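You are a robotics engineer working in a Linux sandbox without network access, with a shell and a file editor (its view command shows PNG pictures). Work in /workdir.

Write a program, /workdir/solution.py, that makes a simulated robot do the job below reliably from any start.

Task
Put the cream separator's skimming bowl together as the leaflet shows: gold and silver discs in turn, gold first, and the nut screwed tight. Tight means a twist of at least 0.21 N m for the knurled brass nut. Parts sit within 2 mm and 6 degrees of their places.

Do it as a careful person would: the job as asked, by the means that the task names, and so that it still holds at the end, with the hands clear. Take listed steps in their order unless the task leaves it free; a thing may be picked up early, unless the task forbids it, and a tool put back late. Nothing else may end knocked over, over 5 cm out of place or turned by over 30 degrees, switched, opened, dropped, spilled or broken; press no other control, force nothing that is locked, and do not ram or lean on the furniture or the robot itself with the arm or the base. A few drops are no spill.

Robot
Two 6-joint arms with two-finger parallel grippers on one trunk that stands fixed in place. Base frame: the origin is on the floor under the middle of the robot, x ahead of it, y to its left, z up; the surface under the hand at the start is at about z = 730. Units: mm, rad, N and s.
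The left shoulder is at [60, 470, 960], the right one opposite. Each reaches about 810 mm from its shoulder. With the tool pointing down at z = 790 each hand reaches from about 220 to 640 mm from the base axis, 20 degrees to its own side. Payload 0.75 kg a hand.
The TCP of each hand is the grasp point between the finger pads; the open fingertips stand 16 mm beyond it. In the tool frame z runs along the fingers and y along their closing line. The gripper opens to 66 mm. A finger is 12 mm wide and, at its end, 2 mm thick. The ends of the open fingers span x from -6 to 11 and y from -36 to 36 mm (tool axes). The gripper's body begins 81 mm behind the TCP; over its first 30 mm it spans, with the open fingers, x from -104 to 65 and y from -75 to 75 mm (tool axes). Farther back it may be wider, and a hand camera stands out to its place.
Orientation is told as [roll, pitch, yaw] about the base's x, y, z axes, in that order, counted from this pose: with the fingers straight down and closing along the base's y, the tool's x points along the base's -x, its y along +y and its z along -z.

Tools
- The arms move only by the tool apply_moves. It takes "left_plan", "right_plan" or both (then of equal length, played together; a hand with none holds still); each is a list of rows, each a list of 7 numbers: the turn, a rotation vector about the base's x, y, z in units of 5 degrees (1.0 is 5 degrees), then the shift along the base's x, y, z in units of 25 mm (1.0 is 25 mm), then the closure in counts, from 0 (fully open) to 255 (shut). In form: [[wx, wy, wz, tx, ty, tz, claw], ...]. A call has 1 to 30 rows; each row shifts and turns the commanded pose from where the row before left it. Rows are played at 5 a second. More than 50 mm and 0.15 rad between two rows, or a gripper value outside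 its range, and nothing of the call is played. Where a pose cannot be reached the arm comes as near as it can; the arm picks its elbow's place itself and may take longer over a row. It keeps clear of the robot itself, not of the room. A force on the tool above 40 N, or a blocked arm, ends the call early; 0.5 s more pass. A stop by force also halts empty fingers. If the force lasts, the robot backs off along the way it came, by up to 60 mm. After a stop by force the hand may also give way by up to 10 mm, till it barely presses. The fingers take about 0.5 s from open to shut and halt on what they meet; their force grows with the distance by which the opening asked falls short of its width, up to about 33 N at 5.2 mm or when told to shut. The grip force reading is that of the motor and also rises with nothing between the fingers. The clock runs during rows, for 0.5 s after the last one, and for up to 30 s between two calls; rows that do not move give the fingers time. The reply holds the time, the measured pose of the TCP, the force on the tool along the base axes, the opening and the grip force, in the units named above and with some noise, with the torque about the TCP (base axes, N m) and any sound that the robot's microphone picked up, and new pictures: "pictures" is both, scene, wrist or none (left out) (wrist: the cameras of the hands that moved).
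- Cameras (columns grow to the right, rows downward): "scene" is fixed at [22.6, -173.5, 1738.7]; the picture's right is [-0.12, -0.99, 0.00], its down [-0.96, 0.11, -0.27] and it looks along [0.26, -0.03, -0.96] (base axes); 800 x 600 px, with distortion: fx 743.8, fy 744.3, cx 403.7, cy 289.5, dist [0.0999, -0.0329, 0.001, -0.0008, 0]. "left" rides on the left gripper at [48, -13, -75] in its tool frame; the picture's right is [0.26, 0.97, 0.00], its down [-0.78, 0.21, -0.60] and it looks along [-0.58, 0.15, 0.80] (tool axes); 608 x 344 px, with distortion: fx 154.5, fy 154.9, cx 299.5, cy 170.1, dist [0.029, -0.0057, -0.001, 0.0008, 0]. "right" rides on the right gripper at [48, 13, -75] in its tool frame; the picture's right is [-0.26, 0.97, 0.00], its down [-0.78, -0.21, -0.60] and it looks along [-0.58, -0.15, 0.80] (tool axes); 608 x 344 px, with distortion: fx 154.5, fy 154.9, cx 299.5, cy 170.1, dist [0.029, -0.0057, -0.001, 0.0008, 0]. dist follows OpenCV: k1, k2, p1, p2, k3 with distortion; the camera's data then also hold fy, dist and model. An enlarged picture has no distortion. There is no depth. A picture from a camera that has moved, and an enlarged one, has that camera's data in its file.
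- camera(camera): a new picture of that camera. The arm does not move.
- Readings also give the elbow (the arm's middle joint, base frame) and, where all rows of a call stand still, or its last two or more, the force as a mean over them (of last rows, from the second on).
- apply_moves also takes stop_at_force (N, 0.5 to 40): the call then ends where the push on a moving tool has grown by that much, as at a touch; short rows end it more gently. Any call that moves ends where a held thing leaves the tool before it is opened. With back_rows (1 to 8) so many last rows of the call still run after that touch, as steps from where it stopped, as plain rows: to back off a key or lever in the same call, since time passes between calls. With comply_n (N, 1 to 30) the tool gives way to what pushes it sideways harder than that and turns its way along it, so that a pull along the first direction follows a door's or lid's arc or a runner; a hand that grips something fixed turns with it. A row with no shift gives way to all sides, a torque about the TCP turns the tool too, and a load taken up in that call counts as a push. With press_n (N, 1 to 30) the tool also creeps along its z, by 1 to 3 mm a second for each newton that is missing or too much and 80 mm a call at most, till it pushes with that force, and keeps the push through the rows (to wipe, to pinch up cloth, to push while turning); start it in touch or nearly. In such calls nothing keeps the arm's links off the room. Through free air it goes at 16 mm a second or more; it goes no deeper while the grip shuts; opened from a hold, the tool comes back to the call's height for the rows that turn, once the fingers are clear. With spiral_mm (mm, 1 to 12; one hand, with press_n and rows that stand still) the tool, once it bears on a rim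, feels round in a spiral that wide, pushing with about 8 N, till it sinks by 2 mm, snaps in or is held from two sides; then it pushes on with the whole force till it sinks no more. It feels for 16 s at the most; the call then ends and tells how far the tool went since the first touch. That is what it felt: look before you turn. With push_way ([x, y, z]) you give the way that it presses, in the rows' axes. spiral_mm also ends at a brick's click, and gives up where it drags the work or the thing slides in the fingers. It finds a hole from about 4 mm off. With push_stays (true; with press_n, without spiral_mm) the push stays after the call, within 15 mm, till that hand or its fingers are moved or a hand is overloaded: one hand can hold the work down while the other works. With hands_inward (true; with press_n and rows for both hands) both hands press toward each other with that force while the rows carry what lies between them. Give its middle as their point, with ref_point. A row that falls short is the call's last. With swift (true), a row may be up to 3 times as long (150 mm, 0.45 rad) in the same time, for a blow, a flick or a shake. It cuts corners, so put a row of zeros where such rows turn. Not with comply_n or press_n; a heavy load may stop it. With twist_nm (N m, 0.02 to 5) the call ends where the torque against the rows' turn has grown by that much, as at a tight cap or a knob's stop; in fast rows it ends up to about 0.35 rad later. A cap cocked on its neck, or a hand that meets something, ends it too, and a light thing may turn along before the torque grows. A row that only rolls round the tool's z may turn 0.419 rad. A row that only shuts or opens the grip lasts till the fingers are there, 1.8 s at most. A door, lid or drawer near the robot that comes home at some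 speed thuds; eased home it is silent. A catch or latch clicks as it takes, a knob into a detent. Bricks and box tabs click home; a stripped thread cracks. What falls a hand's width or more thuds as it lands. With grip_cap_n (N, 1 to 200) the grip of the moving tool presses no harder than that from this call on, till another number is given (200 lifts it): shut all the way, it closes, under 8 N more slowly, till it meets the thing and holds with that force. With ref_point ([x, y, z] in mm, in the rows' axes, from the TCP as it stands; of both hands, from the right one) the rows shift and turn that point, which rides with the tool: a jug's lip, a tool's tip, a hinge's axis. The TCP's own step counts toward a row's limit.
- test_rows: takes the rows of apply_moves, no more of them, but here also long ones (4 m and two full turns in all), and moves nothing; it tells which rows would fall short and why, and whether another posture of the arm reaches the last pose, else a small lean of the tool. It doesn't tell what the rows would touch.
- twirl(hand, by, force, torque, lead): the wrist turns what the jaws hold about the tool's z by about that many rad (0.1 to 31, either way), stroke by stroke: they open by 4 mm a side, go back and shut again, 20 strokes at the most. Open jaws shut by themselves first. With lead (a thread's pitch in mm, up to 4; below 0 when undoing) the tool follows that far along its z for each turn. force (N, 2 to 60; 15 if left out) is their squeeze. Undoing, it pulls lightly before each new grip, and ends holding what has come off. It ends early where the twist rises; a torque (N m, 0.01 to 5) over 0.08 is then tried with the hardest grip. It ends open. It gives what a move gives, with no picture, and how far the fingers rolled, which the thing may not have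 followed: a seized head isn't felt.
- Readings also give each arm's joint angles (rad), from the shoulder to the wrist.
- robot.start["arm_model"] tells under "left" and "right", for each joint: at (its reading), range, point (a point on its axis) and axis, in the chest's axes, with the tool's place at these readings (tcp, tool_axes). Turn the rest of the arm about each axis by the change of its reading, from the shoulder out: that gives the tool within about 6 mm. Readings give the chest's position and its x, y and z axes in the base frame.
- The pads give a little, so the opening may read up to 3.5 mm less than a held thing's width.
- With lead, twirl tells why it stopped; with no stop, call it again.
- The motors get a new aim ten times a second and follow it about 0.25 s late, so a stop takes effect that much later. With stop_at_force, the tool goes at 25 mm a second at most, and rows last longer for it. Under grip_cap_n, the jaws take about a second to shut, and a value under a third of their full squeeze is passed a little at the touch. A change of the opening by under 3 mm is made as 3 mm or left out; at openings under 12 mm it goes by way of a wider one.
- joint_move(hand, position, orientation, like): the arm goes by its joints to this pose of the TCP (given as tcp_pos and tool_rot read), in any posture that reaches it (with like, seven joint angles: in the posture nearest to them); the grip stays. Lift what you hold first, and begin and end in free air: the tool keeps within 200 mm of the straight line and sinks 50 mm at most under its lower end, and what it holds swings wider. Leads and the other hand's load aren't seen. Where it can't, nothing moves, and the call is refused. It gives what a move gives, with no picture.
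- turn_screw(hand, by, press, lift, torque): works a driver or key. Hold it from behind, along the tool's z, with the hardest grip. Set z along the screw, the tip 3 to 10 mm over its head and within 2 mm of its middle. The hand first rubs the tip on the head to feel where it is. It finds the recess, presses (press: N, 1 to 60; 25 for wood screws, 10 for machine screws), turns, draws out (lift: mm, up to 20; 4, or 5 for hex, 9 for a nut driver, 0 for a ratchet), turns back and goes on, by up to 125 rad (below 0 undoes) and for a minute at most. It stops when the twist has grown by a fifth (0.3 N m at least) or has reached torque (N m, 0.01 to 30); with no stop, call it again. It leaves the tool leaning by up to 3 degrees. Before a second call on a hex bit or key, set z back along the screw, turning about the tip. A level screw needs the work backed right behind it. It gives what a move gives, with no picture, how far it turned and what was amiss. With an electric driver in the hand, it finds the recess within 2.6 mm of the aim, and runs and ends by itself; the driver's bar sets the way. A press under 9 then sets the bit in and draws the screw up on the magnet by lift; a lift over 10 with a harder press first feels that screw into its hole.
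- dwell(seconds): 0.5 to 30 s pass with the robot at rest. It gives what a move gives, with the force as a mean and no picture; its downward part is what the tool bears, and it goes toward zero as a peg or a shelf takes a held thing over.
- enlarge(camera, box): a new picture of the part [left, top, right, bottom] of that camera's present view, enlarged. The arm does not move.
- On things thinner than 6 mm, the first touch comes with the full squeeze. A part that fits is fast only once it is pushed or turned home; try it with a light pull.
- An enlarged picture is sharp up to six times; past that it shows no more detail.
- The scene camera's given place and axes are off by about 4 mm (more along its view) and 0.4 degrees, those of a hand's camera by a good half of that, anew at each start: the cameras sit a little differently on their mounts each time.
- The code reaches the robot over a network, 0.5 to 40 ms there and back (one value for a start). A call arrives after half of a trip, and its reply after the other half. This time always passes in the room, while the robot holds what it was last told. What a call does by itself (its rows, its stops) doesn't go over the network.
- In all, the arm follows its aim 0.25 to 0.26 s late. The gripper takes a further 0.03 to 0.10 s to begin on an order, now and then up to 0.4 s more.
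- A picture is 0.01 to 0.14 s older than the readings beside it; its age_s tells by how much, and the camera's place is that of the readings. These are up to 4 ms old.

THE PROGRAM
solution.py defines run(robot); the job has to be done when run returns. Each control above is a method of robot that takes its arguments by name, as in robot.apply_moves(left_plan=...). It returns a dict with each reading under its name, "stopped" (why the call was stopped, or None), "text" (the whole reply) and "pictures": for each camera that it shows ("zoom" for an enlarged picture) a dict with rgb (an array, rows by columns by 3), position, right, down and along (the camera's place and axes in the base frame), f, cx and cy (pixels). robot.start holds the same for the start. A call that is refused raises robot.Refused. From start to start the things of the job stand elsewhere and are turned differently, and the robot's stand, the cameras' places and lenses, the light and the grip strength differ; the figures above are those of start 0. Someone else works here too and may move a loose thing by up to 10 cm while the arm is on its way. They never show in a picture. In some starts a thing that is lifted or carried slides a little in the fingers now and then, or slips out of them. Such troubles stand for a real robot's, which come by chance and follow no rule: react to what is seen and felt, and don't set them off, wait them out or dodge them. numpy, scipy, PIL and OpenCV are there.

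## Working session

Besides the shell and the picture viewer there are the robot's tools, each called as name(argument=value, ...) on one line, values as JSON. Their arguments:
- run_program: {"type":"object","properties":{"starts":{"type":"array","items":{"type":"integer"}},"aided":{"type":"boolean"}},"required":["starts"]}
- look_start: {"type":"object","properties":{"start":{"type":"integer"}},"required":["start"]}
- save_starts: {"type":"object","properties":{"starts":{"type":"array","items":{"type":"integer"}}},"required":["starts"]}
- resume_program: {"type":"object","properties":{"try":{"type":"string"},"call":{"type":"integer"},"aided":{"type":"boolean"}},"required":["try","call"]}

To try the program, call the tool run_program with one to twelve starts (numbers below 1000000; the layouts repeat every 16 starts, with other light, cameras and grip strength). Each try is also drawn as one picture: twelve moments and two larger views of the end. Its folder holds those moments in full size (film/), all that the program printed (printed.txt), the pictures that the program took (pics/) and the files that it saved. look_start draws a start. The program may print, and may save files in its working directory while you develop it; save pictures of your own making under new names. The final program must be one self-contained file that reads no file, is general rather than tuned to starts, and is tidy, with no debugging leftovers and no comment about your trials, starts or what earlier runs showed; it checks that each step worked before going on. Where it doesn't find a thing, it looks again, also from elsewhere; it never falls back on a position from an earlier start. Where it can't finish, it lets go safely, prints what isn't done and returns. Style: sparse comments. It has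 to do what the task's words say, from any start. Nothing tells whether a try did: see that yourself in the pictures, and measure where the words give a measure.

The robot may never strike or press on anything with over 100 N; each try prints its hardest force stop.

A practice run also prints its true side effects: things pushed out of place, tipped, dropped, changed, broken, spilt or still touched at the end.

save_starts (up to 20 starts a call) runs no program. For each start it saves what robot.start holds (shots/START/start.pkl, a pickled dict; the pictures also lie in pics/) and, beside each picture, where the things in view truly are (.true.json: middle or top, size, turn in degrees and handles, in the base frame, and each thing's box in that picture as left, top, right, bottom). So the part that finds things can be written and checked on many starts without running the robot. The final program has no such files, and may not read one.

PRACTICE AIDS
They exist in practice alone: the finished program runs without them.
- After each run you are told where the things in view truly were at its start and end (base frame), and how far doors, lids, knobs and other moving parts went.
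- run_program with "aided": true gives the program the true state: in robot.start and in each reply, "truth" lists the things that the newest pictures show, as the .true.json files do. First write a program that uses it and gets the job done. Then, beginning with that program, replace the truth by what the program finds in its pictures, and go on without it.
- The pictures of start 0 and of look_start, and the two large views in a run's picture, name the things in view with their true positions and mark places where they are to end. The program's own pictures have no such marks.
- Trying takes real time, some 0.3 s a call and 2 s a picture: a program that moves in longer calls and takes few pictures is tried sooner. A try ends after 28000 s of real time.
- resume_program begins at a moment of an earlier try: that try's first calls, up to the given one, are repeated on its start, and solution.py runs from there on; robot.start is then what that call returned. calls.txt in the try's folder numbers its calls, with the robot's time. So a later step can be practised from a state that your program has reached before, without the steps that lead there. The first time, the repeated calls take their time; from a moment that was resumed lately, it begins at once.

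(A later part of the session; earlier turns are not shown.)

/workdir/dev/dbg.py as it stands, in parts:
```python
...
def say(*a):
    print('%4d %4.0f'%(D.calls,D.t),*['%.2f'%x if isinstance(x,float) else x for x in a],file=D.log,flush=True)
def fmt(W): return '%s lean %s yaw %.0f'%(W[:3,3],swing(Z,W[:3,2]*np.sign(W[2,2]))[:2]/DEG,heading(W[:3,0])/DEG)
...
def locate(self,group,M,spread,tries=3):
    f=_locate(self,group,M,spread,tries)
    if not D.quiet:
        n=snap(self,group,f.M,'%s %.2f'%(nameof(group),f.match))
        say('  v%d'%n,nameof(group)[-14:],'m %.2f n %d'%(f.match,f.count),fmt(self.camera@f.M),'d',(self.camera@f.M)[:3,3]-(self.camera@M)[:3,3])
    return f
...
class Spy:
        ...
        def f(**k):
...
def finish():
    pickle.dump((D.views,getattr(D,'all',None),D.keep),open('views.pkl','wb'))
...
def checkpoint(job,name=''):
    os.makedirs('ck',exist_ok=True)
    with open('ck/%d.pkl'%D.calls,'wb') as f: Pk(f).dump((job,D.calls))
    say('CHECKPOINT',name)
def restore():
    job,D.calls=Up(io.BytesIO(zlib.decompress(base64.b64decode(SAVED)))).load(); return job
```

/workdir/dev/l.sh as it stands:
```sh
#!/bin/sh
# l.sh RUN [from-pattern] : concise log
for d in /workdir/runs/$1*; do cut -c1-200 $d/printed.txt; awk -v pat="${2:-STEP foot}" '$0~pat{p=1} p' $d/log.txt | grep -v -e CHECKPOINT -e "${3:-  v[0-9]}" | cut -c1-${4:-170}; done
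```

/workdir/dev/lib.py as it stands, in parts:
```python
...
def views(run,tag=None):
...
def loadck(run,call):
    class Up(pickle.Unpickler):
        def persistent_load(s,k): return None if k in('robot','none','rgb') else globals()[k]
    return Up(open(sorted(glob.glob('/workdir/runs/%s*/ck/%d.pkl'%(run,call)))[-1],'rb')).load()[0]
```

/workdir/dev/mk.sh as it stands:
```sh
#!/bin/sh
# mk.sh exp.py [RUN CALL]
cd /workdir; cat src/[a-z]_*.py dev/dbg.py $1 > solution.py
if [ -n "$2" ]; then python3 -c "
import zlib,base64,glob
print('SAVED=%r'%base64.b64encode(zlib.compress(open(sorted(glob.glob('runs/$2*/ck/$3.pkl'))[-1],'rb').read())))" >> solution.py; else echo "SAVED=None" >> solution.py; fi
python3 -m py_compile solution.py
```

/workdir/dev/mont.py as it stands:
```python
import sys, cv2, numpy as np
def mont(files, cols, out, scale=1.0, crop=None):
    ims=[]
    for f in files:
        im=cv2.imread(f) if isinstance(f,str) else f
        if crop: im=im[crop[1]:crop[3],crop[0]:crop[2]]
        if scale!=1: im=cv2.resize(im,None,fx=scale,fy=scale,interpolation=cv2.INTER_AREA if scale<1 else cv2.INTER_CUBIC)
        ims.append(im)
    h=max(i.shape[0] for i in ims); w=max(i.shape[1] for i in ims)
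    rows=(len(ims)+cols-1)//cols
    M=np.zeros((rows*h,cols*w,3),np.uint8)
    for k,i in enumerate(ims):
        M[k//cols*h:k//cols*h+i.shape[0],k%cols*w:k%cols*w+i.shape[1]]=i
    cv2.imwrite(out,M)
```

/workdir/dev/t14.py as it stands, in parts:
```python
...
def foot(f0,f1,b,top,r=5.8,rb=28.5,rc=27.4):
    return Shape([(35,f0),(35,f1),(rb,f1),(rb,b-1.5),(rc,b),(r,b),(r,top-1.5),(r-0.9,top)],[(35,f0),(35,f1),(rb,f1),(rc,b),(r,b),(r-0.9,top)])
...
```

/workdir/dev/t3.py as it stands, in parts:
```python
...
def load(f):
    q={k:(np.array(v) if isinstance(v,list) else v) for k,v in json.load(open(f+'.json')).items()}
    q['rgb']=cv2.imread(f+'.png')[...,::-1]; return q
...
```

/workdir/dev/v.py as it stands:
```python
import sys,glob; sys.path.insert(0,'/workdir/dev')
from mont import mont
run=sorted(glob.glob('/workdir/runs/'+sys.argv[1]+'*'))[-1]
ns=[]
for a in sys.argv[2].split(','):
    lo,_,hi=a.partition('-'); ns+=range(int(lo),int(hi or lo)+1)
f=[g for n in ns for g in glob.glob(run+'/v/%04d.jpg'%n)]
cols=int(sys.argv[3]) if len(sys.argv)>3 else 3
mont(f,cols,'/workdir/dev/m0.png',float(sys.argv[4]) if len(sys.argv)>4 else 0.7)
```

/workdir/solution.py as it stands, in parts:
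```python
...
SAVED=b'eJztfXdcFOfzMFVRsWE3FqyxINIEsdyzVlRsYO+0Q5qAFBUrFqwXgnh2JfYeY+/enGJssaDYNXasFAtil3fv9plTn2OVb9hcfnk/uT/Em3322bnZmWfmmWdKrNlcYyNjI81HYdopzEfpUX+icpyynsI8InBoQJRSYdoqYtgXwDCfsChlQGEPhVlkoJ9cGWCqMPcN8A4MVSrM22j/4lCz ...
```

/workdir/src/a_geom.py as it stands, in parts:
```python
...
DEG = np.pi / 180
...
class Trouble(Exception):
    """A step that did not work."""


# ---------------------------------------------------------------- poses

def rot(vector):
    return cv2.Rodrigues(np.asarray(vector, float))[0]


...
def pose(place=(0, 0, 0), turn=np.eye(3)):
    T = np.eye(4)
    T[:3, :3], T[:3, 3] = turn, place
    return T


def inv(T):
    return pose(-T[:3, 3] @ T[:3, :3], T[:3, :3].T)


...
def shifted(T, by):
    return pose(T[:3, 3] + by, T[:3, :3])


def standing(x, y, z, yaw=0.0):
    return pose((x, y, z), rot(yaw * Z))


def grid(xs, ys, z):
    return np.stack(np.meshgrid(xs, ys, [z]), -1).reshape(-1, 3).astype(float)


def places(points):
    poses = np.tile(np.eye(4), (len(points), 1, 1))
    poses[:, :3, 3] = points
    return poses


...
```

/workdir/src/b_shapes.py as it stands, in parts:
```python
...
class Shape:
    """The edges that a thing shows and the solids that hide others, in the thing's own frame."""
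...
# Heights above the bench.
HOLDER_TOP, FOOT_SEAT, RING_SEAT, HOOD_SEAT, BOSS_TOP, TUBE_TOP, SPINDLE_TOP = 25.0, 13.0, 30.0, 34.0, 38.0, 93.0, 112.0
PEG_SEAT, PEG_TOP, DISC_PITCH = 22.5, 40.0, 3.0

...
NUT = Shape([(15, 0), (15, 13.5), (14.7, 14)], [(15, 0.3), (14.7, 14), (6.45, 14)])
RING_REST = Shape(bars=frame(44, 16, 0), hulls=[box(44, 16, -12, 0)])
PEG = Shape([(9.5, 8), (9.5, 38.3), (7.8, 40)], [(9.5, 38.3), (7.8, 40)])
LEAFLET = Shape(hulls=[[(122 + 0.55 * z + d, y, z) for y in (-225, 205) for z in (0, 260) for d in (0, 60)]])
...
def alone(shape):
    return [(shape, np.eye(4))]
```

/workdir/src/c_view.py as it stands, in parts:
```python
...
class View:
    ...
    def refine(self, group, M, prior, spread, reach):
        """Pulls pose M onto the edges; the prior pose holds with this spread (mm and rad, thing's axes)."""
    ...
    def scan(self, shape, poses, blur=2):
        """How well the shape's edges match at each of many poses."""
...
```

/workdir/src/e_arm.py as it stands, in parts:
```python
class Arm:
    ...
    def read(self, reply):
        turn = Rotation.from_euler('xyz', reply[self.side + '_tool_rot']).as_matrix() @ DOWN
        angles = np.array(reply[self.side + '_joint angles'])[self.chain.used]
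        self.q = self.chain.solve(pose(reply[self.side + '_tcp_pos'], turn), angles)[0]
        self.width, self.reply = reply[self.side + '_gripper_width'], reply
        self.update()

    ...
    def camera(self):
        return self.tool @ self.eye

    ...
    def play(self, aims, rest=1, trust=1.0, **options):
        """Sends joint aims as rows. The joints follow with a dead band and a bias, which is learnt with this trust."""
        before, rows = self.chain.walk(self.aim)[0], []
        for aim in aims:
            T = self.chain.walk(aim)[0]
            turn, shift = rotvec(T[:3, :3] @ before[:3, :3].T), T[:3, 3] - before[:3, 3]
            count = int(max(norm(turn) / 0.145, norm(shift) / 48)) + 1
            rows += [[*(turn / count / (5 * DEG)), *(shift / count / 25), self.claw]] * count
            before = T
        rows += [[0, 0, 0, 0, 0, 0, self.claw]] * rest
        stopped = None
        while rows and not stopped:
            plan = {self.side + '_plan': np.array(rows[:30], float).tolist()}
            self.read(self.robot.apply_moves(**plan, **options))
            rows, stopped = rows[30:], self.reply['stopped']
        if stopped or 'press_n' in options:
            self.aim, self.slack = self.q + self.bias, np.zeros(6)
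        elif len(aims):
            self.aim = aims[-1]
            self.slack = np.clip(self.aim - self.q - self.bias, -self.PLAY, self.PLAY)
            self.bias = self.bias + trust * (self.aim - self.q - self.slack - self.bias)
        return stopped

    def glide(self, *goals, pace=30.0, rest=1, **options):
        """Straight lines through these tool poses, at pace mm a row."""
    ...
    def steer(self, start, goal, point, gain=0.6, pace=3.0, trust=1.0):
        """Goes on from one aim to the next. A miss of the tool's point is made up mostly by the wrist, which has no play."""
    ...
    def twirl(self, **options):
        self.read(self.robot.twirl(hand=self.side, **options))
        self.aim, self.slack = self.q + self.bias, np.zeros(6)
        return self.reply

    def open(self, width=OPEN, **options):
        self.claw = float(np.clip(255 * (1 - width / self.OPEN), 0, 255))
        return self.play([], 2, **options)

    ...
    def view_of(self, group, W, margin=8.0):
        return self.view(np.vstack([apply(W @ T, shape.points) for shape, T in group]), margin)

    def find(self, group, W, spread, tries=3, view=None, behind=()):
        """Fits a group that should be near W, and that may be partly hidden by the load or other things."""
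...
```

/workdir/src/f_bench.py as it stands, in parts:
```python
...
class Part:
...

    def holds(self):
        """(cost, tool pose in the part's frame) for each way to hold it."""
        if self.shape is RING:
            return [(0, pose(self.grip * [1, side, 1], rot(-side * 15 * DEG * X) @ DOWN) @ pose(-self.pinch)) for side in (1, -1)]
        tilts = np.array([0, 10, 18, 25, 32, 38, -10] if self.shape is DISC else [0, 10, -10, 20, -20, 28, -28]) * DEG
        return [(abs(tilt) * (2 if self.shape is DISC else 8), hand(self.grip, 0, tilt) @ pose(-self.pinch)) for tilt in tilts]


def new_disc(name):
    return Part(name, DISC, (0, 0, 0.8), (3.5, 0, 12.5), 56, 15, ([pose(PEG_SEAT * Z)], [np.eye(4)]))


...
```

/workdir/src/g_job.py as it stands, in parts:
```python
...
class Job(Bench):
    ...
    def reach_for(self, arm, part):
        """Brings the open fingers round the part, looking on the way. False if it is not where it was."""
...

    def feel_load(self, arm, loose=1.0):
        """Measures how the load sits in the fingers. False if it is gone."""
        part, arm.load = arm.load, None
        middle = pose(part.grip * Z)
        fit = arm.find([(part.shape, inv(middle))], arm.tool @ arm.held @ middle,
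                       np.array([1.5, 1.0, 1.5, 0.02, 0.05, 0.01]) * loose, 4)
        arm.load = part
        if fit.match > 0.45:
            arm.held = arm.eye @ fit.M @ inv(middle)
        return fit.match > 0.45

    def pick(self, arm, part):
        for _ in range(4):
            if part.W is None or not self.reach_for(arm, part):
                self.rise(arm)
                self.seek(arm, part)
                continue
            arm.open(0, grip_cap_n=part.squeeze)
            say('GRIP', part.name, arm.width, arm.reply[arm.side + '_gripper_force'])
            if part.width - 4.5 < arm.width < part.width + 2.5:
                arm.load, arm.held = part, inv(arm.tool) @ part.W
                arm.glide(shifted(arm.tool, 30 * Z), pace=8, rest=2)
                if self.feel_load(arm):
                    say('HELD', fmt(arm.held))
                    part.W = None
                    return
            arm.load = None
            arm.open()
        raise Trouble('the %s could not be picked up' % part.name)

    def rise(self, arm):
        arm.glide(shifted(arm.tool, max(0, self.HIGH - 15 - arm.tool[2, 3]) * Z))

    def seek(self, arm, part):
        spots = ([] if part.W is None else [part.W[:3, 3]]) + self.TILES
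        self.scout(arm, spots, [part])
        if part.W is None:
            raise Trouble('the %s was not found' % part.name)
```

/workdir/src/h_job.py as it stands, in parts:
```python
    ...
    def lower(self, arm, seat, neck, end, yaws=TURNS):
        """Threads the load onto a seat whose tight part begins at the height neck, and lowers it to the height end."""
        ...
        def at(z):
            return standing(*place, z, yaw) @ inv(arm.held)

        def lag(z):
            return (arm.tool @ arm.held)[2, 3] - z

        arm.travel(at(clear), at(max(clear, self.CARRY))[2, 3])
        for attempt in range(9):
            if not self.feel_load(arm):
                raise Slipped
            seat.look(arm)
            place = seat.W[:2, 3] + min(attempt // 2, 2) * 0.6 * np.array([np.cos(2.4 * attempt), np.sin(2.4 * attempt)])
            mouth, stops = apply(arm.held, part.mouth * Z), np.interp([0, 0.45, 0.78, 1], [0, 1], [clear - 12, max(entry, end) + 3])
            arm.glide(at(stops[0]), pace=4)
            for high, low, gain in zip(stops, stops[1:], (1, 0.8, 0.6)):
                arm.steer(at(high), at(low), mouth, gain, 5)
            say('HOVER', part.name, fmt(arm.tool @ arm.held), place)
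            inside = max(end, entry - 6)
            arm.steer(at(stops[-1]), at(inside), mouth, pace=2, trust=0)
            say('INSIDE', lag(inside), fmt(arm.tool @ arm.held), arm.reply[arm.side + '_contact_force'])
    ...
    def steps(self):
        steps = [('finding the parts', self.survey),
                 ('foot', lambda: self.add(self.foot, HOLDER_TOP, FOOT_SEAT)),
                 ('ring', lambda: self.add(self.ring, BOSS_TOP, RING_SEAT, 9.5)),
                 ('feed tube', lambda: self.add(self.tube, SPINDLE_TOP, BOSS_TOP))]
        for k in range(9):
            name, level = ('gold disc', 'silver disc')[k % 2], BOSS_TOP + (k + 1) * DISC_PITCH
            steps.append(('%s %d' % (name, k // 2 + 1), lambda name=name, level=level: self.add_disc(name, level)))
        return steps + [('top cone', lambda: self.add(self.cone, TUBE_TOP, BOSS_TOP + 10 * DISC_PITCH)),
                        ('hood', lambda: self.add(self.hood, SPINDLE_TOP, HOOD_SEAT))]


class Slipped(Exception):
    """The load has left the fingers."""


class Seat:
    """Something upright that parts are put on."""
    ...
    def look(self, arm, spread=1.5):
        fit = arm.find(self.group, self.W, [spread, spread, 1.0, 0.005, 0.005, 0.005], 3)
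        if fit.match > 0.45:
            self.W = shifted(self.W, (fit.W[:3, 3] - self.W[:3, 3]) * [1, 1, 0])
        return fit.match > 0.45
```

```bash
cd /workdir; dev/l.sh 021
```

```text
  53  128 STEP foot
  61  139 AT foot [-0.8 -0.3 -0.1]
  62  140 GRIP foot 10.90 33.30
  64  142 HELD [ 3.6 -0.2 57.2] lean [0.1 0.4] yaw 180
  68  152 SPIGOT 7 0.66 7.00 0.66 0.53
  70  154 SPIGOT 10 0.70 9.00 1.35 0.95
  78  168 HOVER foot [-0.1 -0.1 28.3] lean [ 0.3 -0.2] yaw 90 [-0.2 -0.4]
  79  169 INSIDE 5.62 [ 0.8 -0.2 24.6] lean [ 0.4 -0.3] yaw 90 [-3.0, -3.2, 10.4]
  86  176 HOVER foot [-0.1 -1.1 28. ] lean [-0.3 -0. ] yaw 90 [-0.2 -0.5]
  87  177 INSIDE 0.14 [ 0.3 -0.4 19.1] lean [-0.2 -0.1] yaw 90 [0.4, 0.4, 0.0]
  88  178 END 2.33 [ 0.4 -0.5 15.3] lean [-0.1 -0.2] yaw 90 [-0.2, -1.3, 6.0]
  92  182 SEATED foot 13.00 0.90 [-0.1 -0.2 14.8] lean [0.1 0.2] yaw 0
  92  182 STEP ring
 105  204 AT ring [ 0.7  0.  -0.4]
 106  206 GRIP ring 4.00 14.30
 108  208 HELD [ 3.5 29.5 22.7] lean [15.1  0.4] yaw 180
 115  220 HOVER ring [-0.6 -0.1 42.4] lean [-0.1  0.1] yaw 46 [-0.4  0.3]
 116  222 INSIDE 1.80 [-0.3  0.1 41.3] lean [-0. -0.] yaw 45 [-0.8, -2.6, 8.6]
 116  222 END 1.80 [-0.3  0.1 41.3] lean [-0. -0.] yaw 45 [-0.8, -2.6, 8.6]
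 120  225 SEATED ring 30.00 0.88 [-0.3  0.8 30.5] lean [1.2 0.1] yaw 0
 120  225 STEP feed tube
 129  242 AT feed tube [-0.5 -0.4 -0.7]
 130  245 GRIP feed tube 18.80 22.40
 132  247 HELD [-11.4   0.2  38.1] lean [ -0.4 -21. ] yaw 179
 139  258 HOVER feed tube [ -0.6  -0.6 115.6] lean [-0.1  0.2] yaw 45 [-0.4  0.3]
 140  259 INSIDE -0.02 [ -0.3  -0.  106. ] lean [-0.1  0. ] yaw 45 [-0.1, 0.9, 0.9]
 141  263 END 2.65 [-0.1  0.2 40.7] lean [ 0. -0.] yaw 45 [1.2, 0.2, 10.3]
 145  266 SEATED feed tube 38.00 0.79 [-0.3  0.5 41.2] lean [ 0.1 -0.1] yaw -0
 145  266 STEP gold disc 1
 153  277 AT gold disc [-0.3  0.  -2.2]
 154  279 GRIP gold disc 55.10 12.40
 165  292 AT gold disc [-0.7  0.4 -0.6]
 166  293 GRIP gold disc 55.10 12.70
 177  306 AT gold disc [ 0.4 -0.4 -0. ]
 178  308 GRIP gold disc 55.10 12.80
 180  309 HELD [ 2.5 -0.2  9.8] lean [-0.1 -0.1] yaw 180
 187  319 HOVER gold disc [ 0.4  0.3 81.4] lean [ 0.3 -0.6] yaw 45 [-0.5  0.4]
 188  321 INSIDE 0.24 [-0.3 -0.5 73.2] lean [ 0.4 -0.6] yaw 45 [0.5, 0.9, 0.5]
 189  322 END 1.01 [-0.7 -0.5 46. ] lean [ 0.3 -0.7] yaw 45 [-0.3, -0.8, 3.9]
 193  326 SEATED gold disc 41.00 0.83 [-0.   0.1 42.5] lean [ 0.4 -0.2] yaw -0
 193  326 STEP silver disc 1
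 201  336 AT silver disc [-0.5  0.1 -0.1]
 202  338 GRIP silver disc 55.10 13.00
 204  340 HELD [ 4.4 -0.1 13. ] lean [-0.   4.5] yaw 180
 211  348 HOVER silver disc [-0.5 -0.1 82.1] lean [0.2 0.2] yaw 45 [ 0.3 -0. ]
 212  350 INSIDE 0.69 [ 0.3  0.3 73.7] lean [0.2 0.1] yaw 45 [0.2, 0.3, 1.8]
 213  352 END 0.27 [ 0.2  0.7 48.3] lean [0.1 0.1] yaw 45 [0.2, 0.0, 1.3]
 217  356 SEATED silver disc 44.00 0.80 [ 0.1  0.8 45.4] lean [ 0.4 -0.3] yaw -0
 217  356 STEP gold disc 2
 225  366 AT gold disc [1.8 0.2 1.5]
 226  367 GRIP gold disc 55.10 12.70
 228  369 HELD [ 4.3 -0.2 11.6] lean [-0.2  3.4] yaw 180
 235  378 HOVER gold disc [ 0.1  1.  82.8] lean [ 0. -0.] yaw 45 [0.4 0.6]
 236  379 INSIDE -0.54 [ 0.5  0.3 72.5] lean [-0.   0.1] yaw 45 [1.0, 0.1, 1.8]
 237  381 END 0.73 [ 0.2  0.4 51.7] lean [0.1 0. ] yaw 45 [1.0, 0.7, 2.4]
 241  385 SEATED gold disc 47.00 0.82 [ 0.   1.  48.2] lean [ 0.4 -0.1] yaw -0
```

```bash
cd /workdir; grep -E '^ (14[2-9]|15[0-9]|16[0-9]|180) .*  v' runs/021*/log.txt | cut -c1-120; ls runs/021*/v | tail -1
```

```text
 145  266   v28 HOLDER m 0.85 n 125 [ 0.6 -0.2  0.7] lean [ 0.2 -0.1] yaw -0 d [ 0.6 -0.2  0.7]
 145  266   v29 TUBE m 0.79 n 188 [-0.1  0.5 41.4] lean [ 0.1 -0.2] yaw -0 d [0.1 0.2 3.2]
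 147  270   v30 DISC m 0.98 n 150 [-42.8 182.4  24.2] lean [ 0.3 -0.2] yaw 60 d [-1.6 -1.2  1.6]
 149  273   v31 DISC m 0.97 n 150 [-42.5 182.2  24.4] lean [ 0.5 -0.2] yaw 60 d [ 0.3 -0.1  0.2]
 151  274   v32 DISC m 0.88 n 133 [-42.3 182.1  24.2] lean [ 0.4 -0.1] yaw 60 d [ 0.2 -0.1 -0.2]
 156  280   v33 DISC m 0.38 n 117 [-44.2 179.   42. ] lean [-1.7  1.3] yaw 60 d [ 0.6  0.5 -0. ]
 159  284   v34 DISC m 0.93 n 150 [-43.4 181.2  24.3] lean [ 0.4 -0.1] yaw 60 d [-1.1 -0.9  0.1]
 161  287   v35 DISC m 0.93 n 150 [-43.4 180.7  24.2] lean [ 0.4 -0.1] yaw 60 d [-0.  -0.5 -0.1]
 163  289   v36 DISC m 0.82 n 132 [-43.2 180.6  24.1] lean [ 0.4 -0.2] yaw 60 d [ 0.2 -0.1 -0.1]
 168  295   v37 DISC m 0.25 n 116 [-44.2 178.7  43.2] lean [-2.2  1.3] yaw 60 d [ 1.   0.8 -0.1]
 180  309   v41 DISC m 0.87 n 117 [-44.8 177.9  42.1] lean [-0.8  0.5] yaw 60 d [-0.1  0.2  0. ]
0062.jpg
```

```bash
cd /workdir; python3 dev/v.py 021 29,33,37,41,46,62 3 0.7
```

```text
(no output)
```

View /workdir/dev/m0.png

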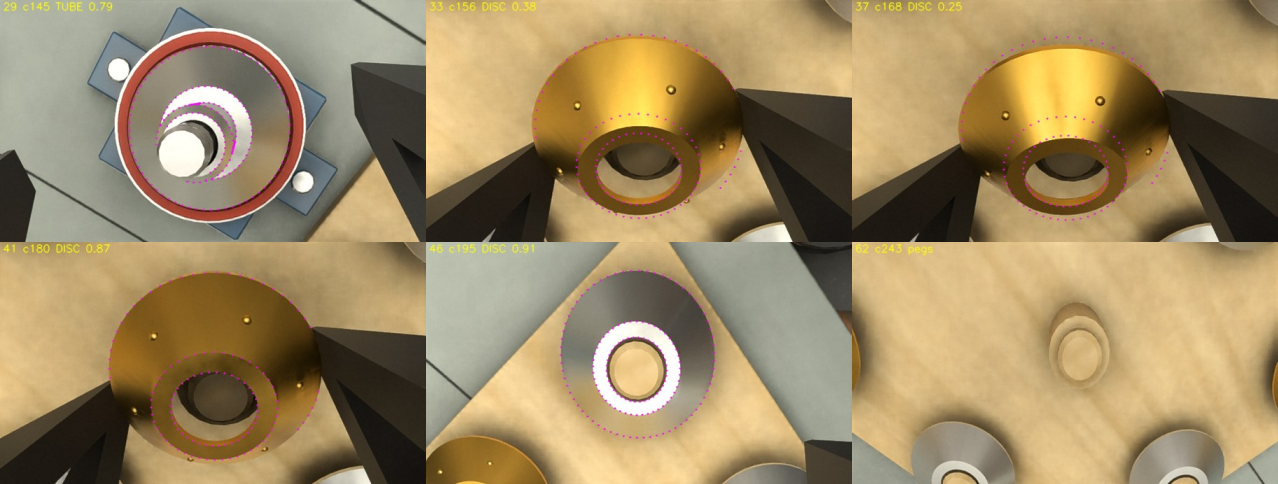

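```bash
cd /workdir; grep -B1 -e HELD -e ' AT ' runs/021*/log.txt | grep '  v' | cut -c1-100; python3 - <<'E'
import cv2,glob
im=cv2.imread(sorted(glob.glob('/workdir/runs/021*/pics/*zoom.png'),key=lambda f:int(f.split('/')[-1].split('_')[0]))[-1])
c=im[60:240,230:400].astype(float); c=(c-c.mean((0,1)))*3+128
cv2.imwrite('/workdir/dev/m0.png',cv2.resize(c.clip(0,255).astype('u1'),None,fx=3,fy=3,interpolation=cv2.INTER_CUBIC))
E
```

```text
  59  136   v3 FOOT m 0.88 n 278 [-165.6  -43.9    0.4] lean [0.1 0.2] yaw 60 d [ 0.4 -0.2  0.4]
  64  142   v4 FOOT m 0.87 n 182 [-167.6  -45.8   76.7] lean [0.1 0. ] yaw 60 d [-0.3  0.2  0.2]
 103  201   v16 RING m 0.63 n 82 [ -46.1 -118.2   12.4] lean [ 0.1 -0.1] yaw -39 d [-0.1 -0.1  0.3]
 108  208   v17 RING m 0.59 n 66 [ -45.5 -116.    44.8] lean [0.5 0.1] yaw -39 d [0.4 0.3 0.9]
 127  240   v24 TUBE m 0.90 n 236 [ 167.5 -293.4    1.9] lean [-0.  -0.2] yaw -45 d [-0.1 -0.4  0.2]
 132  247   v25 TUBE m 0.85 n 170 [ 162.8 -292.6   57. ] lean [0.2 1.1] yaw -45 d [-0.5 -0.2 -0. ]
 151  274   v32 DISC m 0.88 n 133 [-42.3 182.1  24.2] lean [ 0.4 -0.1] yaw 60 d [ 0.2 -0.1 -0.2]
 163  289   v36 DISC m 0.82 n 132 [-43.2 180.6  24.1] lean [ 0.4 -0.2] yaw 60 d [ 0.2 -0.1 -0.1]
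 175  303   v40 DISC m 0.87 n 133 [-43.  181.   24.1] lean [ 0.5 -0.1] yaw 60 d [ 0.1 -0.2 -0.2]
 180  309   v41 DISC m 0.87 n 117 [-44.8 177.9  42.1] lean [-0.8  0.5] yaw 60 d [-0.1  0.2  0. ]
 199  334   v48 DISC m 0.93 n 133 [-136.2  100.9   23.5] lean [ 0.3 -0.1] yaw 60 d [-0.2 -0.2  0. ]
 204  340   v49 DISC m 0.86 n 116 [-137.2   98.6   46.2] lean [-4.   2.8] yaw 60 d [0.2 0.1 0.1]
 223  363   v56 DISC m 0.91 n 132 [-49.4  94.6  23.7] lean [ 0.4 -0.1] yaw 60 d [-0.  -0.2 -0. ]
 228  369   v57 DISC m 0.86 n 116 [-50.6  93.2  45.1] lean [-2.8  2.2] yaw 60 d [0.1 0.1 0.4]
```

View /workdir/dev/m0.png

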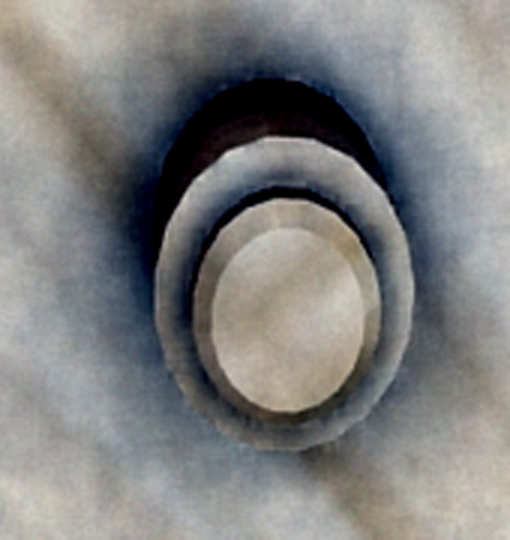

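```bash
cd /workdir; python3 - <<'E'
def sub(f,a,b,n=1):
    s=open(f).read(); assert a in s,(f,a); open(f,'w').write(s.replace(a,b) if n==0 else s.replace(a,b,n))
sub('src/b_shapes.py','25.0, 13.0, 30.0, 34.0, 38.0, 93.0, 112.0','25.0, 14.0, 31.0, 35.0, 39.0, 94.0, 113.0')
sub('src/b_shapes.py','PEG = Shape([(9.5, 8), (9.5, 38.3), (7.8, 40)], [(9.5, 38.3), (7.8, 40)])','PEG = Shape([(13, 8), (13, 35), (9.5, 35), (9.5, 38.3), (7.8, 40)], [(13, 35), (9.5, 38.3), (7.8, 40)])')
sub('src/e_arm.py','''        if stopped or 'press_n' in options:
            self.aim, self.slack = self.q + self.bias, np.zeros(6)
        elif len(aims):
            self.aim = aims[-1]
            self.slack = np.clip(self.aim - self.q - self.bias, -self.PLAY, self.PLAY)
            self.bias = self.bias + trust * (self.aim - self.q - self.slack - self.bias)
''','''        if stopped or 'press_n' in options:
            self.aim, self.slack = self.q + self.bias, np.zeros(6)
        elif len(aims):
            for aim in aims:
                self.aim, self.slack = aim, np.clip(self.slack + aim - self.aim, -self.PLAY, self.PLAY)
            self.bias = self.bias + trust * (self.aim - self.q - self.slack - self.bias)
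        if self.load and self.claw == 255 and not self.load.fits(self.width):
            raise Slipped
''')
sub('src/a_geom.py','''    """A step that did not work."""
''','''    """A step that did not work."""


class Slipped(Exception):
    """The load has left the fingers."""
''')
sub('src/h_job.py','''class Slipped(Exception):
    """The load has left the fingers."""


''','')
sub('src/f_bench.py','''    def holds(self):''','''    def fits(self, width):
        """Whether fingers at this opening can be holding the part."""
        return max(1.5, self.width - 5) < width < self.width + 2.5

    def holds(self):''')
sub('src/f_bench.py','(3.5, 0, 12.5), 56, 15,','(3.5, 0, 12.5), 56, 22,')
s=open('src/g_job.py').read()
i=s.index('    def feel_load('); j=s.index('    def rise(')
s=s[:i]+'''    def feel_load(self, arm):
        """Measures how the load sits in the fingers, where it may have slid or swung."""
        part, middle = arm.load, pose(arm.load.grip * Z)
        group, spread = [(part.shape, inv(middle))], [1.5, 1.2, 1.5, 0.025, 0.05, 0.01]
        view = arm.view_of(part.group, arm.tool @ arm.held, 10)
        fit = view.locate(group, inv(arm.eye) @ arm.held @ middle, spread, 4)
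        if fit.match < 0.7:
            slides = places(part.pinch + grid(np.arange(-6, 7, 1.5), [0], 0)[:, None] * X + np.arange(-4, 22, 1.5)[:, None] * Z)
            swings = np.array([pose(turn=rot(turn * Y)) @ pose(-part.pinch) for turn in np.arange(-40, 41, 2.5) * DEG])
            poses = inv(arm.eye) @ (slides[:, None] @ swings).reshape(-1, 4, 4) @ arm.held
            other = view.locate(group, poses[np.argmax(view.scan(part.shape, poses))] @ middle, spread, 4)
            fit = other if other.match > fit.match + 0.05 else fit
        if fit.match > 0.42:
            arm.held = arm.eye @ fit.M @ inv(middle)

    def pick(self, arm, part):
        for _ in range(4):
            if part.W is None or not self.reach_for(arm, part):
                self.rise(arm)
                self.seek(arm, part)
                continue
            arm.open(0, grip_cap_n=part.squeeze)
            say('GRIP', part.name, arm.width, arm.reply[arm.side + '_gripper_force'])
            if part.fits(arm.width):
                arm.load, arm.held, start = part, inv(arm.tool) @ part.W, arm.tool
                arm.glide(shifted(start, 4 * Z), pace=2, trust=0)
                say('LIFT', arm.tool[:3, 3] - start[:3, 3])
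                arm.steer(shifted(start, 4 * Z), shifted(start, 30 * Z), part.pinch, 1, 7)
                self.feel_load(arm)
                say('HELD', fmt(arm.held), arm.tool[:3, 3] - start[:3, 3])
                part.W = None
                return
            arm.open()
        raise Trouble('the %s could not be picked up' % part.name)

'''+s[j:]
s=s.replace("slides = places(part.pinch + grid(np.arange(-6, 7, 1.5), [0], 0)[:, None] * X + np.arange(-4, 22, 1.5)[:, None] * Z)","slides = places(part.pinch + grid(np.arange(-6, 7, 1.5), np.arange(-4, 22, 1.5), 0)[:, [0, 2, 1]])")
open('src/g_job.py','w').write(s)
sub('src/h_job.py','''            if not self.feel_load(arm):
                raise Slipped
''','''            self.feel_load(arm)
''')
sub('src/h_job.py','RING_SEAT, 9.5','RING_SEAT, 10')
E
cat > dev/t16.py <<'E'
import sys; sys.path.insert(0,'dev')
from lib import *
V,tr=views('021'); v=V[-1]; b=loadck('021',241); W0=standing(*b.pegs[0][:2,3],0)
for R,zs,r,rt in [(13,35,9.5,7.8),(13.5,35,9.5,7.8),(13,34,9.5,7.8),(13,35.5,9.5,7.6),(12.5,35,9,7.3),(13,35,9.3,7.5),(13,36,9.3,7.5),(13,34,9.3,7.5)]:
    s=Shape([(R,8),(R,zs),(r,zs),(r,38.3),(rt,40)],[(R,zs),(r,38.3),(rt,40),(R,8)]); f=v.locate(alone(s),inv(v.camera)@W0,[1.5,1.5,1,.005,.005,.005],4); print(R,zs,r,rt,'%.2f'%f.match,(v.camera@f.M)[:3,3]-W0[:3,3])
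E
python3 dev/t16.py
```

```text
Traceback (most recent call last):
  File "/workdir/dev/t16.py", line 2, in <module>
    from lib import *
  File "/workdir/dev/lib.py", line 3, in <module>
    for _f in sorted(glob.glob('/workdir/src/[a-y]_*.py')): exec(compile(open(_f).read(),_f,'exec'))
                                                                 ~~~~~~~^^^^^^^^^^^^^^^^^^^^^^^^^^^
  File "/workdir/src/h_job.py", line 4
    def plan_drop(self, arm, place, heights, yaws):
IndentationError: unexpected indent
```

```bash
cd /workdir; python3 - <<'E'
s=open('dev/lib.py').read()
s=s.replace("for _f in sorted(glob.glob('/workdir/src/[a-y]_*.py')): exec(compile(open(_f).read(),_f,'exec'))","exec(compile(''.join(open(_f).read() for _f in sorted(glob.glob('/workdir/src/[a-y]_*.py'))),'src','exec'))")
open('dev/lib.py','w').write(s)
E
python3 dev/t16.py
```

```text
13 35 9.5 7.8 0.49 [-1.89 -1.   -0.46]
13.5 35 9.5 7.8 0.38 [-1.77 -0.84 -0.35]
13 34 9.5 7.8 0.57 [-1.93 -1.04 -0.38]
13 35.5 9.5 7.6 0.59 [-1.86 -1.02 -0.67]
12.5 35 9 7.3 0.38 [-1.76 -1.5   0.02]
13 35 9.3 7.5 0.68 [-1.98 -1.21 -0.25]
13 36 9.3 7.5 0.62 [-1.95 -1.16 -0.24]
13 34 9.3 7.5 0.75 [-1.98 -1.18 -0.1 ]
```

```bash
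cd /workdir; cat > dev/t16.py <<'E'
import sys; sys.path.insert(0,'dev')
from lib import *
V,tr=views('021'); v=V[-1]; b=loadck('021',241); W0=standing(*(b.pegs[0][:2,3]+[-2,-1.2]),0); out=[]
for R,zs,r,rt,zc in itertools.product((12.8,13,13.2),(33.5,34,34.5),(9.1,9.3,9.5),(7.3,7.5),(38,38.5)):
    s=Shape([(R,8),(R,zs),(r,zs),(r,zc),(rt,40)],[(R,zs),(r,zc),(rt,40),(R,8)]); M=inv(v.camera)@W0; f=v.refine(alone(s),M,M,[1.5,1.5,1,.005,.005,.005],4); out.append((round(f.match,2),R,zs,r,rt,zc))
print(sorted(out)[-4:])
E
python3 dev/t16.py
cat > dev/x4.py <<'E'
def run(robot):
    robot=Spy(robot)
    try:
        if SAVED: b=restore()
        else: b=Job(robot); b.done=0
        for name,action in b.steps()[b.done:STOP]:
            say('STEP',name); action(); b.done+=1; checkpoint(b,name)
        extra(b)
    except Trouble as e: say('TROUBLE',e); print(e)
    except Exception: traceback.print_exc()
    finish()
STOP=99
def extra(b): pass
E
```

```text
[(0.73, 13, 34, 9.3, 7.5, 38.5), (0.73, 13, 34.5, 9.3, 7.5, 38), (0.75, 13, 33.5, 9.3, 7.5, 38), (0.76, 13, 34, 9.3, 7.5, 38)]
```

```bash
cd /workdir; sed -i 's/^PEG = .*/PEG = Shape([(13, 8), (13, 34), (9.3, 34), (9.3, 38), (7.5, 40)], [(13, 8), (13, 34), (9.3, 38), (7.5, 40)])/' src/b_shapes.py
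python3 - <<'E'
def sub(f,a,b,n=1):
    s=open(f).read(); assert a in s,(f,a); open(f,'w').write(s.replace(a,b) if n==0 else s.replace(a,b,n))
sub('src/h_job.py','''            seat.look(arm)
''','''            seat.look(arm, 4 if arm is self.left and not attempt else 1.5)
''')
E
dev/mk.sh dev/x4.py 019 53
```

```text
(no output)
```

resume_program(try="019_start0", call=53)

```text
start 0: the program ran to its end; ended at 649 s after 387 calls; force stops 0; side effects: none; picture: runs/022_start0/film.png
truly, at the start (base frame, mm): bowl foot with spindle middle [239.0, -201.0, 779.0], turned -111.0 degrees; red sealing ring middle [358.0, -277.0, 744.0], turned -52.0 degrees; feed tube middle [569.0, -455.0, 757.0], turned -35.0 degrees; gold cone disc middle [363.0, 22.0, 760.0], turned -95.0 degrees; silver cone disc middle [269.0, -57.0, 760.0], turned -95.0 degrees; gold cone disc middle [283.0, 116.0, 760.0], turned -95.0 degrees; silver cone disc middle [449.0, 15.0, 760.0], turned -95.0 degrees; gold cone disc middle [356.0, -64.0, 760.0], turned -95.0 degrees; silver cone disc middle [370.0, 109.0, 760.0], turned -95.0 degrees; gold cone disc middle [442.0, -71.0, 760.0], turned -95.0 degrees; silver cone disc middle [276.0, 29.0, 760.0], turned -95.0 degrees; gold cone disc middle [456.0, 102.0, 760.0], turned -95.0 degrees; white top cone middle [275.0, -384.0, 743.0], turned -110.0 degrees; bowl hood middle [410.0, -541.0, 763.0], turned -90.0 degrees; knurled brass nut middle [337.0, -497.0, 737.0], turned 161.0 degrees; square socket rest middle [455.0, -295.0, 740.0], turned -90.0 degrees
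truly, at the end (base frame, mm): bowl foot with spindle middle [405.0, -160.0, 793.0], turned -90.0 degrees; red sealing ring middle [404.0, -159.0, 763.0], turned 18.0 degrees; feed tube middle [404.0, -159.0, 796.0], turned 86.0 degrees; gold cone disc middle [404.0, -159.0, 779.0], turned -108.0 degrees; silver cone disc middle [405.0, -159.0, 782.0], turned -109.0 degrees; gold cone disc middle [404.0, -159.0, 790.0], turned -124.0 degrees; silver cone disc middle [405.0, -159.0, 793.0], turned -94.0 degrees; gold cone disc middle [404.0, -160.0, 785.0], turned -110.0 degrees; silver cone disc middle [405.0, -159.0, 799.0], turned -110.0 degrees; gold cone disc middle [404.0, -159.0, 796.0], turned -95.0 degrees; silver cone disc middle [404.0, -159.0, 787.0], turned -111.0 degrees; gold cone disc middle [404.0, -159.0, 802.0], turned -123.0 degrees; bowl hood middle [404.0, -160.0, 798.0], turned -27.0 degrees; pegged seal rest middle [358.0, -277.0, 739.0], turned -52.0 degrees; square socket rest middle [455.0, -295.0, 740.0], turned -90.0 degrees; leaflet middle [619.0, -140.0, 863.0], turned -89.0 degrees
```

```bash
cd /workdir; dev/l.sh 022 | grep -v -e SPIGOT -e GRIP -e HOVER -e STEP | sed 's/lean //; s/yaw //' | cut -c1-110
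```

```text
  61  139 AT foot [ 0.4 -0.2  0.3]
  63  142 LIFT [-1.1 -1.5  0.3]
  65  143 HELD [ 2.9 -0.1 57.1] [ 0.  -0.1] -180 [-1.8 -2.5 28.9]
  80  170 INSIDE -0.48 [-0.2 -1.  18.5] [0.2 0.1] 90 [0.0, -0.6, -0.7]
  81  172 END 1.22 [ 0.3 -0.5 15.2] [ 0.2 -0.1] 90 [0.3, -1.0, 3.8]
  85  175 SEATED foot 14.00 0.90 [-0.2 -0.5 14.9] [0.1 0.2] 0
  98  197 AT ring [ 0.1 -0.2  0.4]
 100  200 LIFT [1.2 0.3 3.4]
 102  202 HELD [ 3.5 29.9 19.6] [14.9 -3.9] 180 [-1.4  0.8 30.3]
 110  215 INSIDE 2.96 [-0.1  0.3 44. ] [ 0.3 -0. ] 30 [-0.2, -1.6, 9.9]
 110  215 END 2.96 [-0.1  0.3 44. ] [ 0.3 -0. ] 30 [-0.2, -1.6, 9.9]
 114  218 SEATED ring 31.00 0.89 [-0.4  1.2 30.7] [0.9 0.1] 0
 123  237 AT feed tube [ 0.3  0.3 -0.3]
 125  241 LIFT [-0.7  0.2  0.1]
 127  243 HELD [-9.8  0.  40.5] [ -0.1 -20.5] 179 [-3.5  0.6 22.4]
 135  256 INSIDE 1.34 [ -0.4   0.2 108.3] [0.4 0. ] 45 [-0.1, -0.6, 1.0]
 136  259 END 1.91 [-0.3 -0.1 40.9] [ 0.5 -0. ] 45 [0.4, 1.0, 5.2]
 140  263 SEATED feed tube 39.00 0.88 [-0.3  0.1 41.7] [ 0.2 -0.3] -0
 148  273 AT gold disc [-0.3 -0.2  0.4]
 150  276 LIFT [-0.2 -0.4  1.2]
 152  278 HELD [ 1.7 -0.2 10.4] [-0.2 -0.6] 180 [-1.5 -2.5 18.7]
 160  289 INSIDE 0.39 [-0.4 -0.5 74.4] [-0.1 -0.6] 45 [-0.2, 0.5, 1.8]
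 161  291 END -0.05 [-0.8 -0.6 46. ] [-0.1 -0.6] 45 [0.6, -0.4, 0.8]
 165  295 SEATED gold disc 42.00 0.79 [-1.4  0.1 42.4] [ 0.3 -0.2] -0
 173  305 AT silver disc [-2.3 -0.  -0.7]
 175  308 LIFT [-0.5 -0.2  0.2]
 177  309 HELD [ 2.  -0.1 12.3] [-0.2 -0.6] 180 [-0.8 -0.7 26.9]
 185  320 INSIDE -0.32 [-0.1  0.6 73.7] [ 0.2 -0.1] 45 [0.4, -0.1, 1.0]
 186  322 END 0.38 [ 0.8 -1.1 49.4] [-0.2 -0.7] 45 [0.4, 0.1, 0.9]
 190  325 SEATED silver disc 45.00 0.84 [ 0.4  0.8 45.7] [ 0.4 -0.1] -0
 198  335 AT gold disc [ 1.4 -0.1 -0.3]
 200  338 LIFT [-0.6 -1.  -0. ]
 202  340 HELD [ 4.4 -0.2 12.9] [-0.4  5.2] 180 [-1.4 -1.8 26.2]
 210  350 INSIDE -0.23 [-1.2 -1.1 73.8] [-0.3 -0.4] 45 [-0.6, -0.1, 1.0]
 211  352 END 0.74 [-0.7 -0.1 52.7] [-0.  -0.5] 45 [-0.4, -0.4, 1.0]
 215  355 SEATED gold disc 48.00 0.80 [-0.7  0.7 48.9] [ 0.4 -0.2] -0
 223  366 AT silver disc [ 0.6 -1.   0.2]
 225  369 LIFT [-0.   0.1  0. ]
 227  370 HELD [ 4.3 -0.1 13.1] [0.2 1.2] 180 [-1.5 -3.3 23.1]
 235  382 INSIDE 0.23 [-0.6  0.7 74.2] [ 0.1 -0.5] 46 [0.2, 0.3, 1.1]
 236  383 END -0.18 [-0.7  0.1 54.8] [ 0.1 -0.4] 46 [0.7, 0.3, 2.0]
 240  387 SEATED silver disc 51.00 0.83 [-0.7  0.9 51.7] [ 0.3 -0. ] -0
 248  398 AT gold disc [-0.5 -0.4  0.1]
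 250  401 LIFT [0.8 2.8 6. ]
 252  402 HELD [ 4.1 -0.1 13.5] [-0.8 16.2] 180 [-1.  -1.4 19.8]
 260  414 INSIDE -0.63 [-0.8  0.1 73.4] [0.1 0.2] 45 [0.5, 0.8, 1.6]
 261  416 END -0.04 [-0.8  0.3 58. ] [0.2 0.2] 45 [-0.2, 0.3, 1.1]
 265  420 SEATED gold disc 54.00 0.74 [-1.1  0.2 54. ] [ 0.5 -0.2] -0
 273  430 AT silver disc [ 2.  -1.   0.3]
 275  433 LIFT [ 0.2 -0.5  0.1]
 277  434 HELD [ 5.5 -0.1 13.7] [ 0.7 13.7] 180 [ 0.  -0.7 25.7]
 285  445 INSIDE -0.44 [-0.5  0.2 73.6] [-0.1  0.2] 45 [0.4, -0.1, 1.6]
 286  447 END 0.05 [-0.1  0.7 61. ] [0.  0.1] 45 [0.2, 0.7, 1.4]
 290  450 SEATED silver disc 57.00 0.75 [-0.8  0.6 57.4] [0.5 0.1] 0
 298  460 AT gold disc [-1.1  0.1 -3. ]
 300  463 LIFT [-1.2 -1.2  0.4]
 302  465 HELD [ 1.6 -0.2  9.9] [0.1 2.2] 180 [-0.7 -0.7 25.4]
 310  476 INSIDE 0.02 [ 0.3 -0.1 74. ] [ 0.2 -0.2] 45 [0.8, 0.6, 1.5]
 311  477 END 1.30 [ 0.1  0.4 65.3] [ 0.4 -0.3] 45 [0.3, 0.8, 4.2]
 315  480 SEATED gold disc 60.00 0.82 [-0.1  1.3 60. ] [ 0.4 -0. ] -0
 323  491 AT silver disc [-0.3 -0.2 -0.4]
 325  494 LIFT [-0.3 -0.1  2.1]
 327  496 HELD [ 3.6 -0.2 13.2] [ 0.1 24.6] 180 [ 0.4  0.1 23.9]
 335  508 INSIDE 0.81 [-1.  -0.2 74.8] [0.3 0.2] 45 [1.2, 0.4, 1.8]
 336  509 END 0.18 [-0.9  0.  67.2] [0.2 0.3] 45 [0.7, 0.2, 0.6]
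 340  512 SEATED silver disc 63.00 0.70 [-1.5 -0.1 63.3] [0.2 0.5] 0
 349  527 AT gold disc [-0.5  0.2 -1.2]
 351  530 LIFT [-0.1  0.   0.4]
 353  532 HELD [ 3.2  0.1 12.1] [-0.4 -0.5] 180 [-2.   1.5 24.1]
 361  541 INSIDE 1.57 [-41.4 183.4  25.1] [-1.1  0.1] -60 [-1.1, 1.2, 0.9]
 361  541 END 1.57 [-41.4 183.4  25.1] [-1.1  0.1] -60 [-1.1, 1.2, 0.9]
 373  562 AT gold disc [-2.4 -0.8 -2.3]
 375  565 LIFT [0.8 1.  2.9]
 377  567 HELD [ 1.1 -0.3  9.8] [-0.6 -0.9] -180 [-0.8 -1.5 24.3]
 385  578 INSIDE 0.76 [-0.5  0.1 74.8] [-0.2 -0.3] 45 [0.5, -0.1, 1.1]
 386  579 END 1.66 [ 0.2  0.9 71.7] [-0.1 -0.5] 45 [-0.9, -2.0, 7.2]
 390  582 SEATED gold disc 66.00 0.84 [ 0.2  0.9 66. ] [ 0.4 -0.1] -0
 398  593 AT top cone [-1.  -0.3 -0.2]
 400  596 LIFT [ 0.1 -0.   3.3]
 402  598 HELD [ 1.8  0.5 31.4] [-0.4 -0.3] 179 [-2.6 -1.6 29. ]
 410  610 INSIDE 0.86 [-0.5  0.2 74.9] [-0.1  0.2] 45 [-0.2, -0.3, 1.2]
 411  611 END -0.05 [-0.6  0.7 68.9] [0.1 0.2] 45 [0.6, 0.4, 2.2]
 415  615 SEATED top cone 69.00 0.88 [-0.3  0.5 69.6] [ 0.4 -0.1] -0
 423  626 AT hood [-1.   0.2 -0.6]
 425  629 LIFT [-0.1  0.1  0.1]
 427  630 HELD [ 2.1 -0.  70.8] [-0.1 -0.2] -180 [-1.1  0.5 30. ]
 435  644 INSIDE 0.05 [-0.4  0.2 52. ] [-0.   0.2] 45 [0.1, -0.4, 0.7]
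 436  646 END 1.13 [-0.4  0.3 36.1] [0.  0.2] 45 [0.3, 0.0, 3.8]
 440  649 SEATED hood 35.00 0.82 [-0.4  0.4 35.6] [ 0.3 -0.1] -0
```

```bash
cd /workdir
sed -i 's/22.5, 40.0, 3.0/22.5, 40.0, 2.9/' src/b_shapes.py
cat > dev/x5.py <<'E'
def run(robot):
    robot=Spy(robot)
    try:
        b=restore(); a=b.right
        b.pick(a,b.nut)
        b.lower(a,b.stack,SPINDLE_TOP,SPINDLE_TOP-3)
        b.feel_load(a); checkpoint(b); a.load=None
        for k in range(4):
            a.twirl(by=3 if k==0 else 25,force=25,torque=0.3,lead=1.75)
            say('TW',fmt(a.tool),a.width,a.reply['right_contact_force'],a.reply['right_moment'])
            f=a.find(alone(NUT),standing(*b.stack.W[:2,3],(a.tool@a.held)[2,3]),[1.5,1.5,3,.03,.03,.01])
            if a.reply['stopped']: break
        a.open(); b.rise(a)
        f=a.find(alone(NUT),standing(*b.stack.W[:2,3],103),[1.5,1.5,3,.03,.03,.01])
    except Trouble as e: say('TROUBLE',e); print(e)
    except Exception: traceback.print_exc()
    finish()
E
dev/mk.sh dev/x5.py 022 440
```

```text
(no output)
```

resume_program(try="022_start0", call=440)

```text
start 0: the program ran to its end; ended at 779 s after 64 calls; force stops 4, the hardest at 47 N; side effects: sb foot rest was pushed out of place; picture: runs/023_start0/film.png
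truly, at the start (base frame, mm): bowl foot with spindle middle [239.0, -201.0, 779.0], turned -111.0 degrees; red sealing ring middle [358.0, -277.0, 744.0], turned -52.0 degrees; feed tube middle [569.0, -455.0, 757.0], turned -35.0 degrees; gold cone disc middle [363.0, 22.0, 760.0], turned -95.0 degrees; silver cone disc middle [269.0, -57.0, 760.0], turned -95.0 degrees; gold cone disc middle [283.0, 116.0, 760.0], turned -95.0 degrees; silver cone disc middle [449.0, 15.0, 760.0], turned -95.0 degrees; gold cone disc middle [356.0, -64.0, 760.0], turned -95.0 degrees; silver cone disc middle [370.0, 109.0, 760.0], turned -95.0 degrees; gold cone disc middle [442.0, -71.0, 760.0], turned -95.0 degrees; silver cone disc middle [276.0, 29.0, 760.0], turned -95.0 degrees; gold cone disc middle [456.0, 102.0, 760.0], turned -95.0 degrees; white top cone middle [275.0, -384.0, 743.0], turned -110.0 degrees; bowl hood middle [410.0, -541.0, 763.0], turned -90.0 degrees; knurled brass nut middle [337.0, -497.0, 737.0], turned 161.0 degrees; square socket rest middle [455.0, -295.0, 740.0], turned -90.0 degrees
truly, at the end (base frame, mm): 
the nut was not found
```

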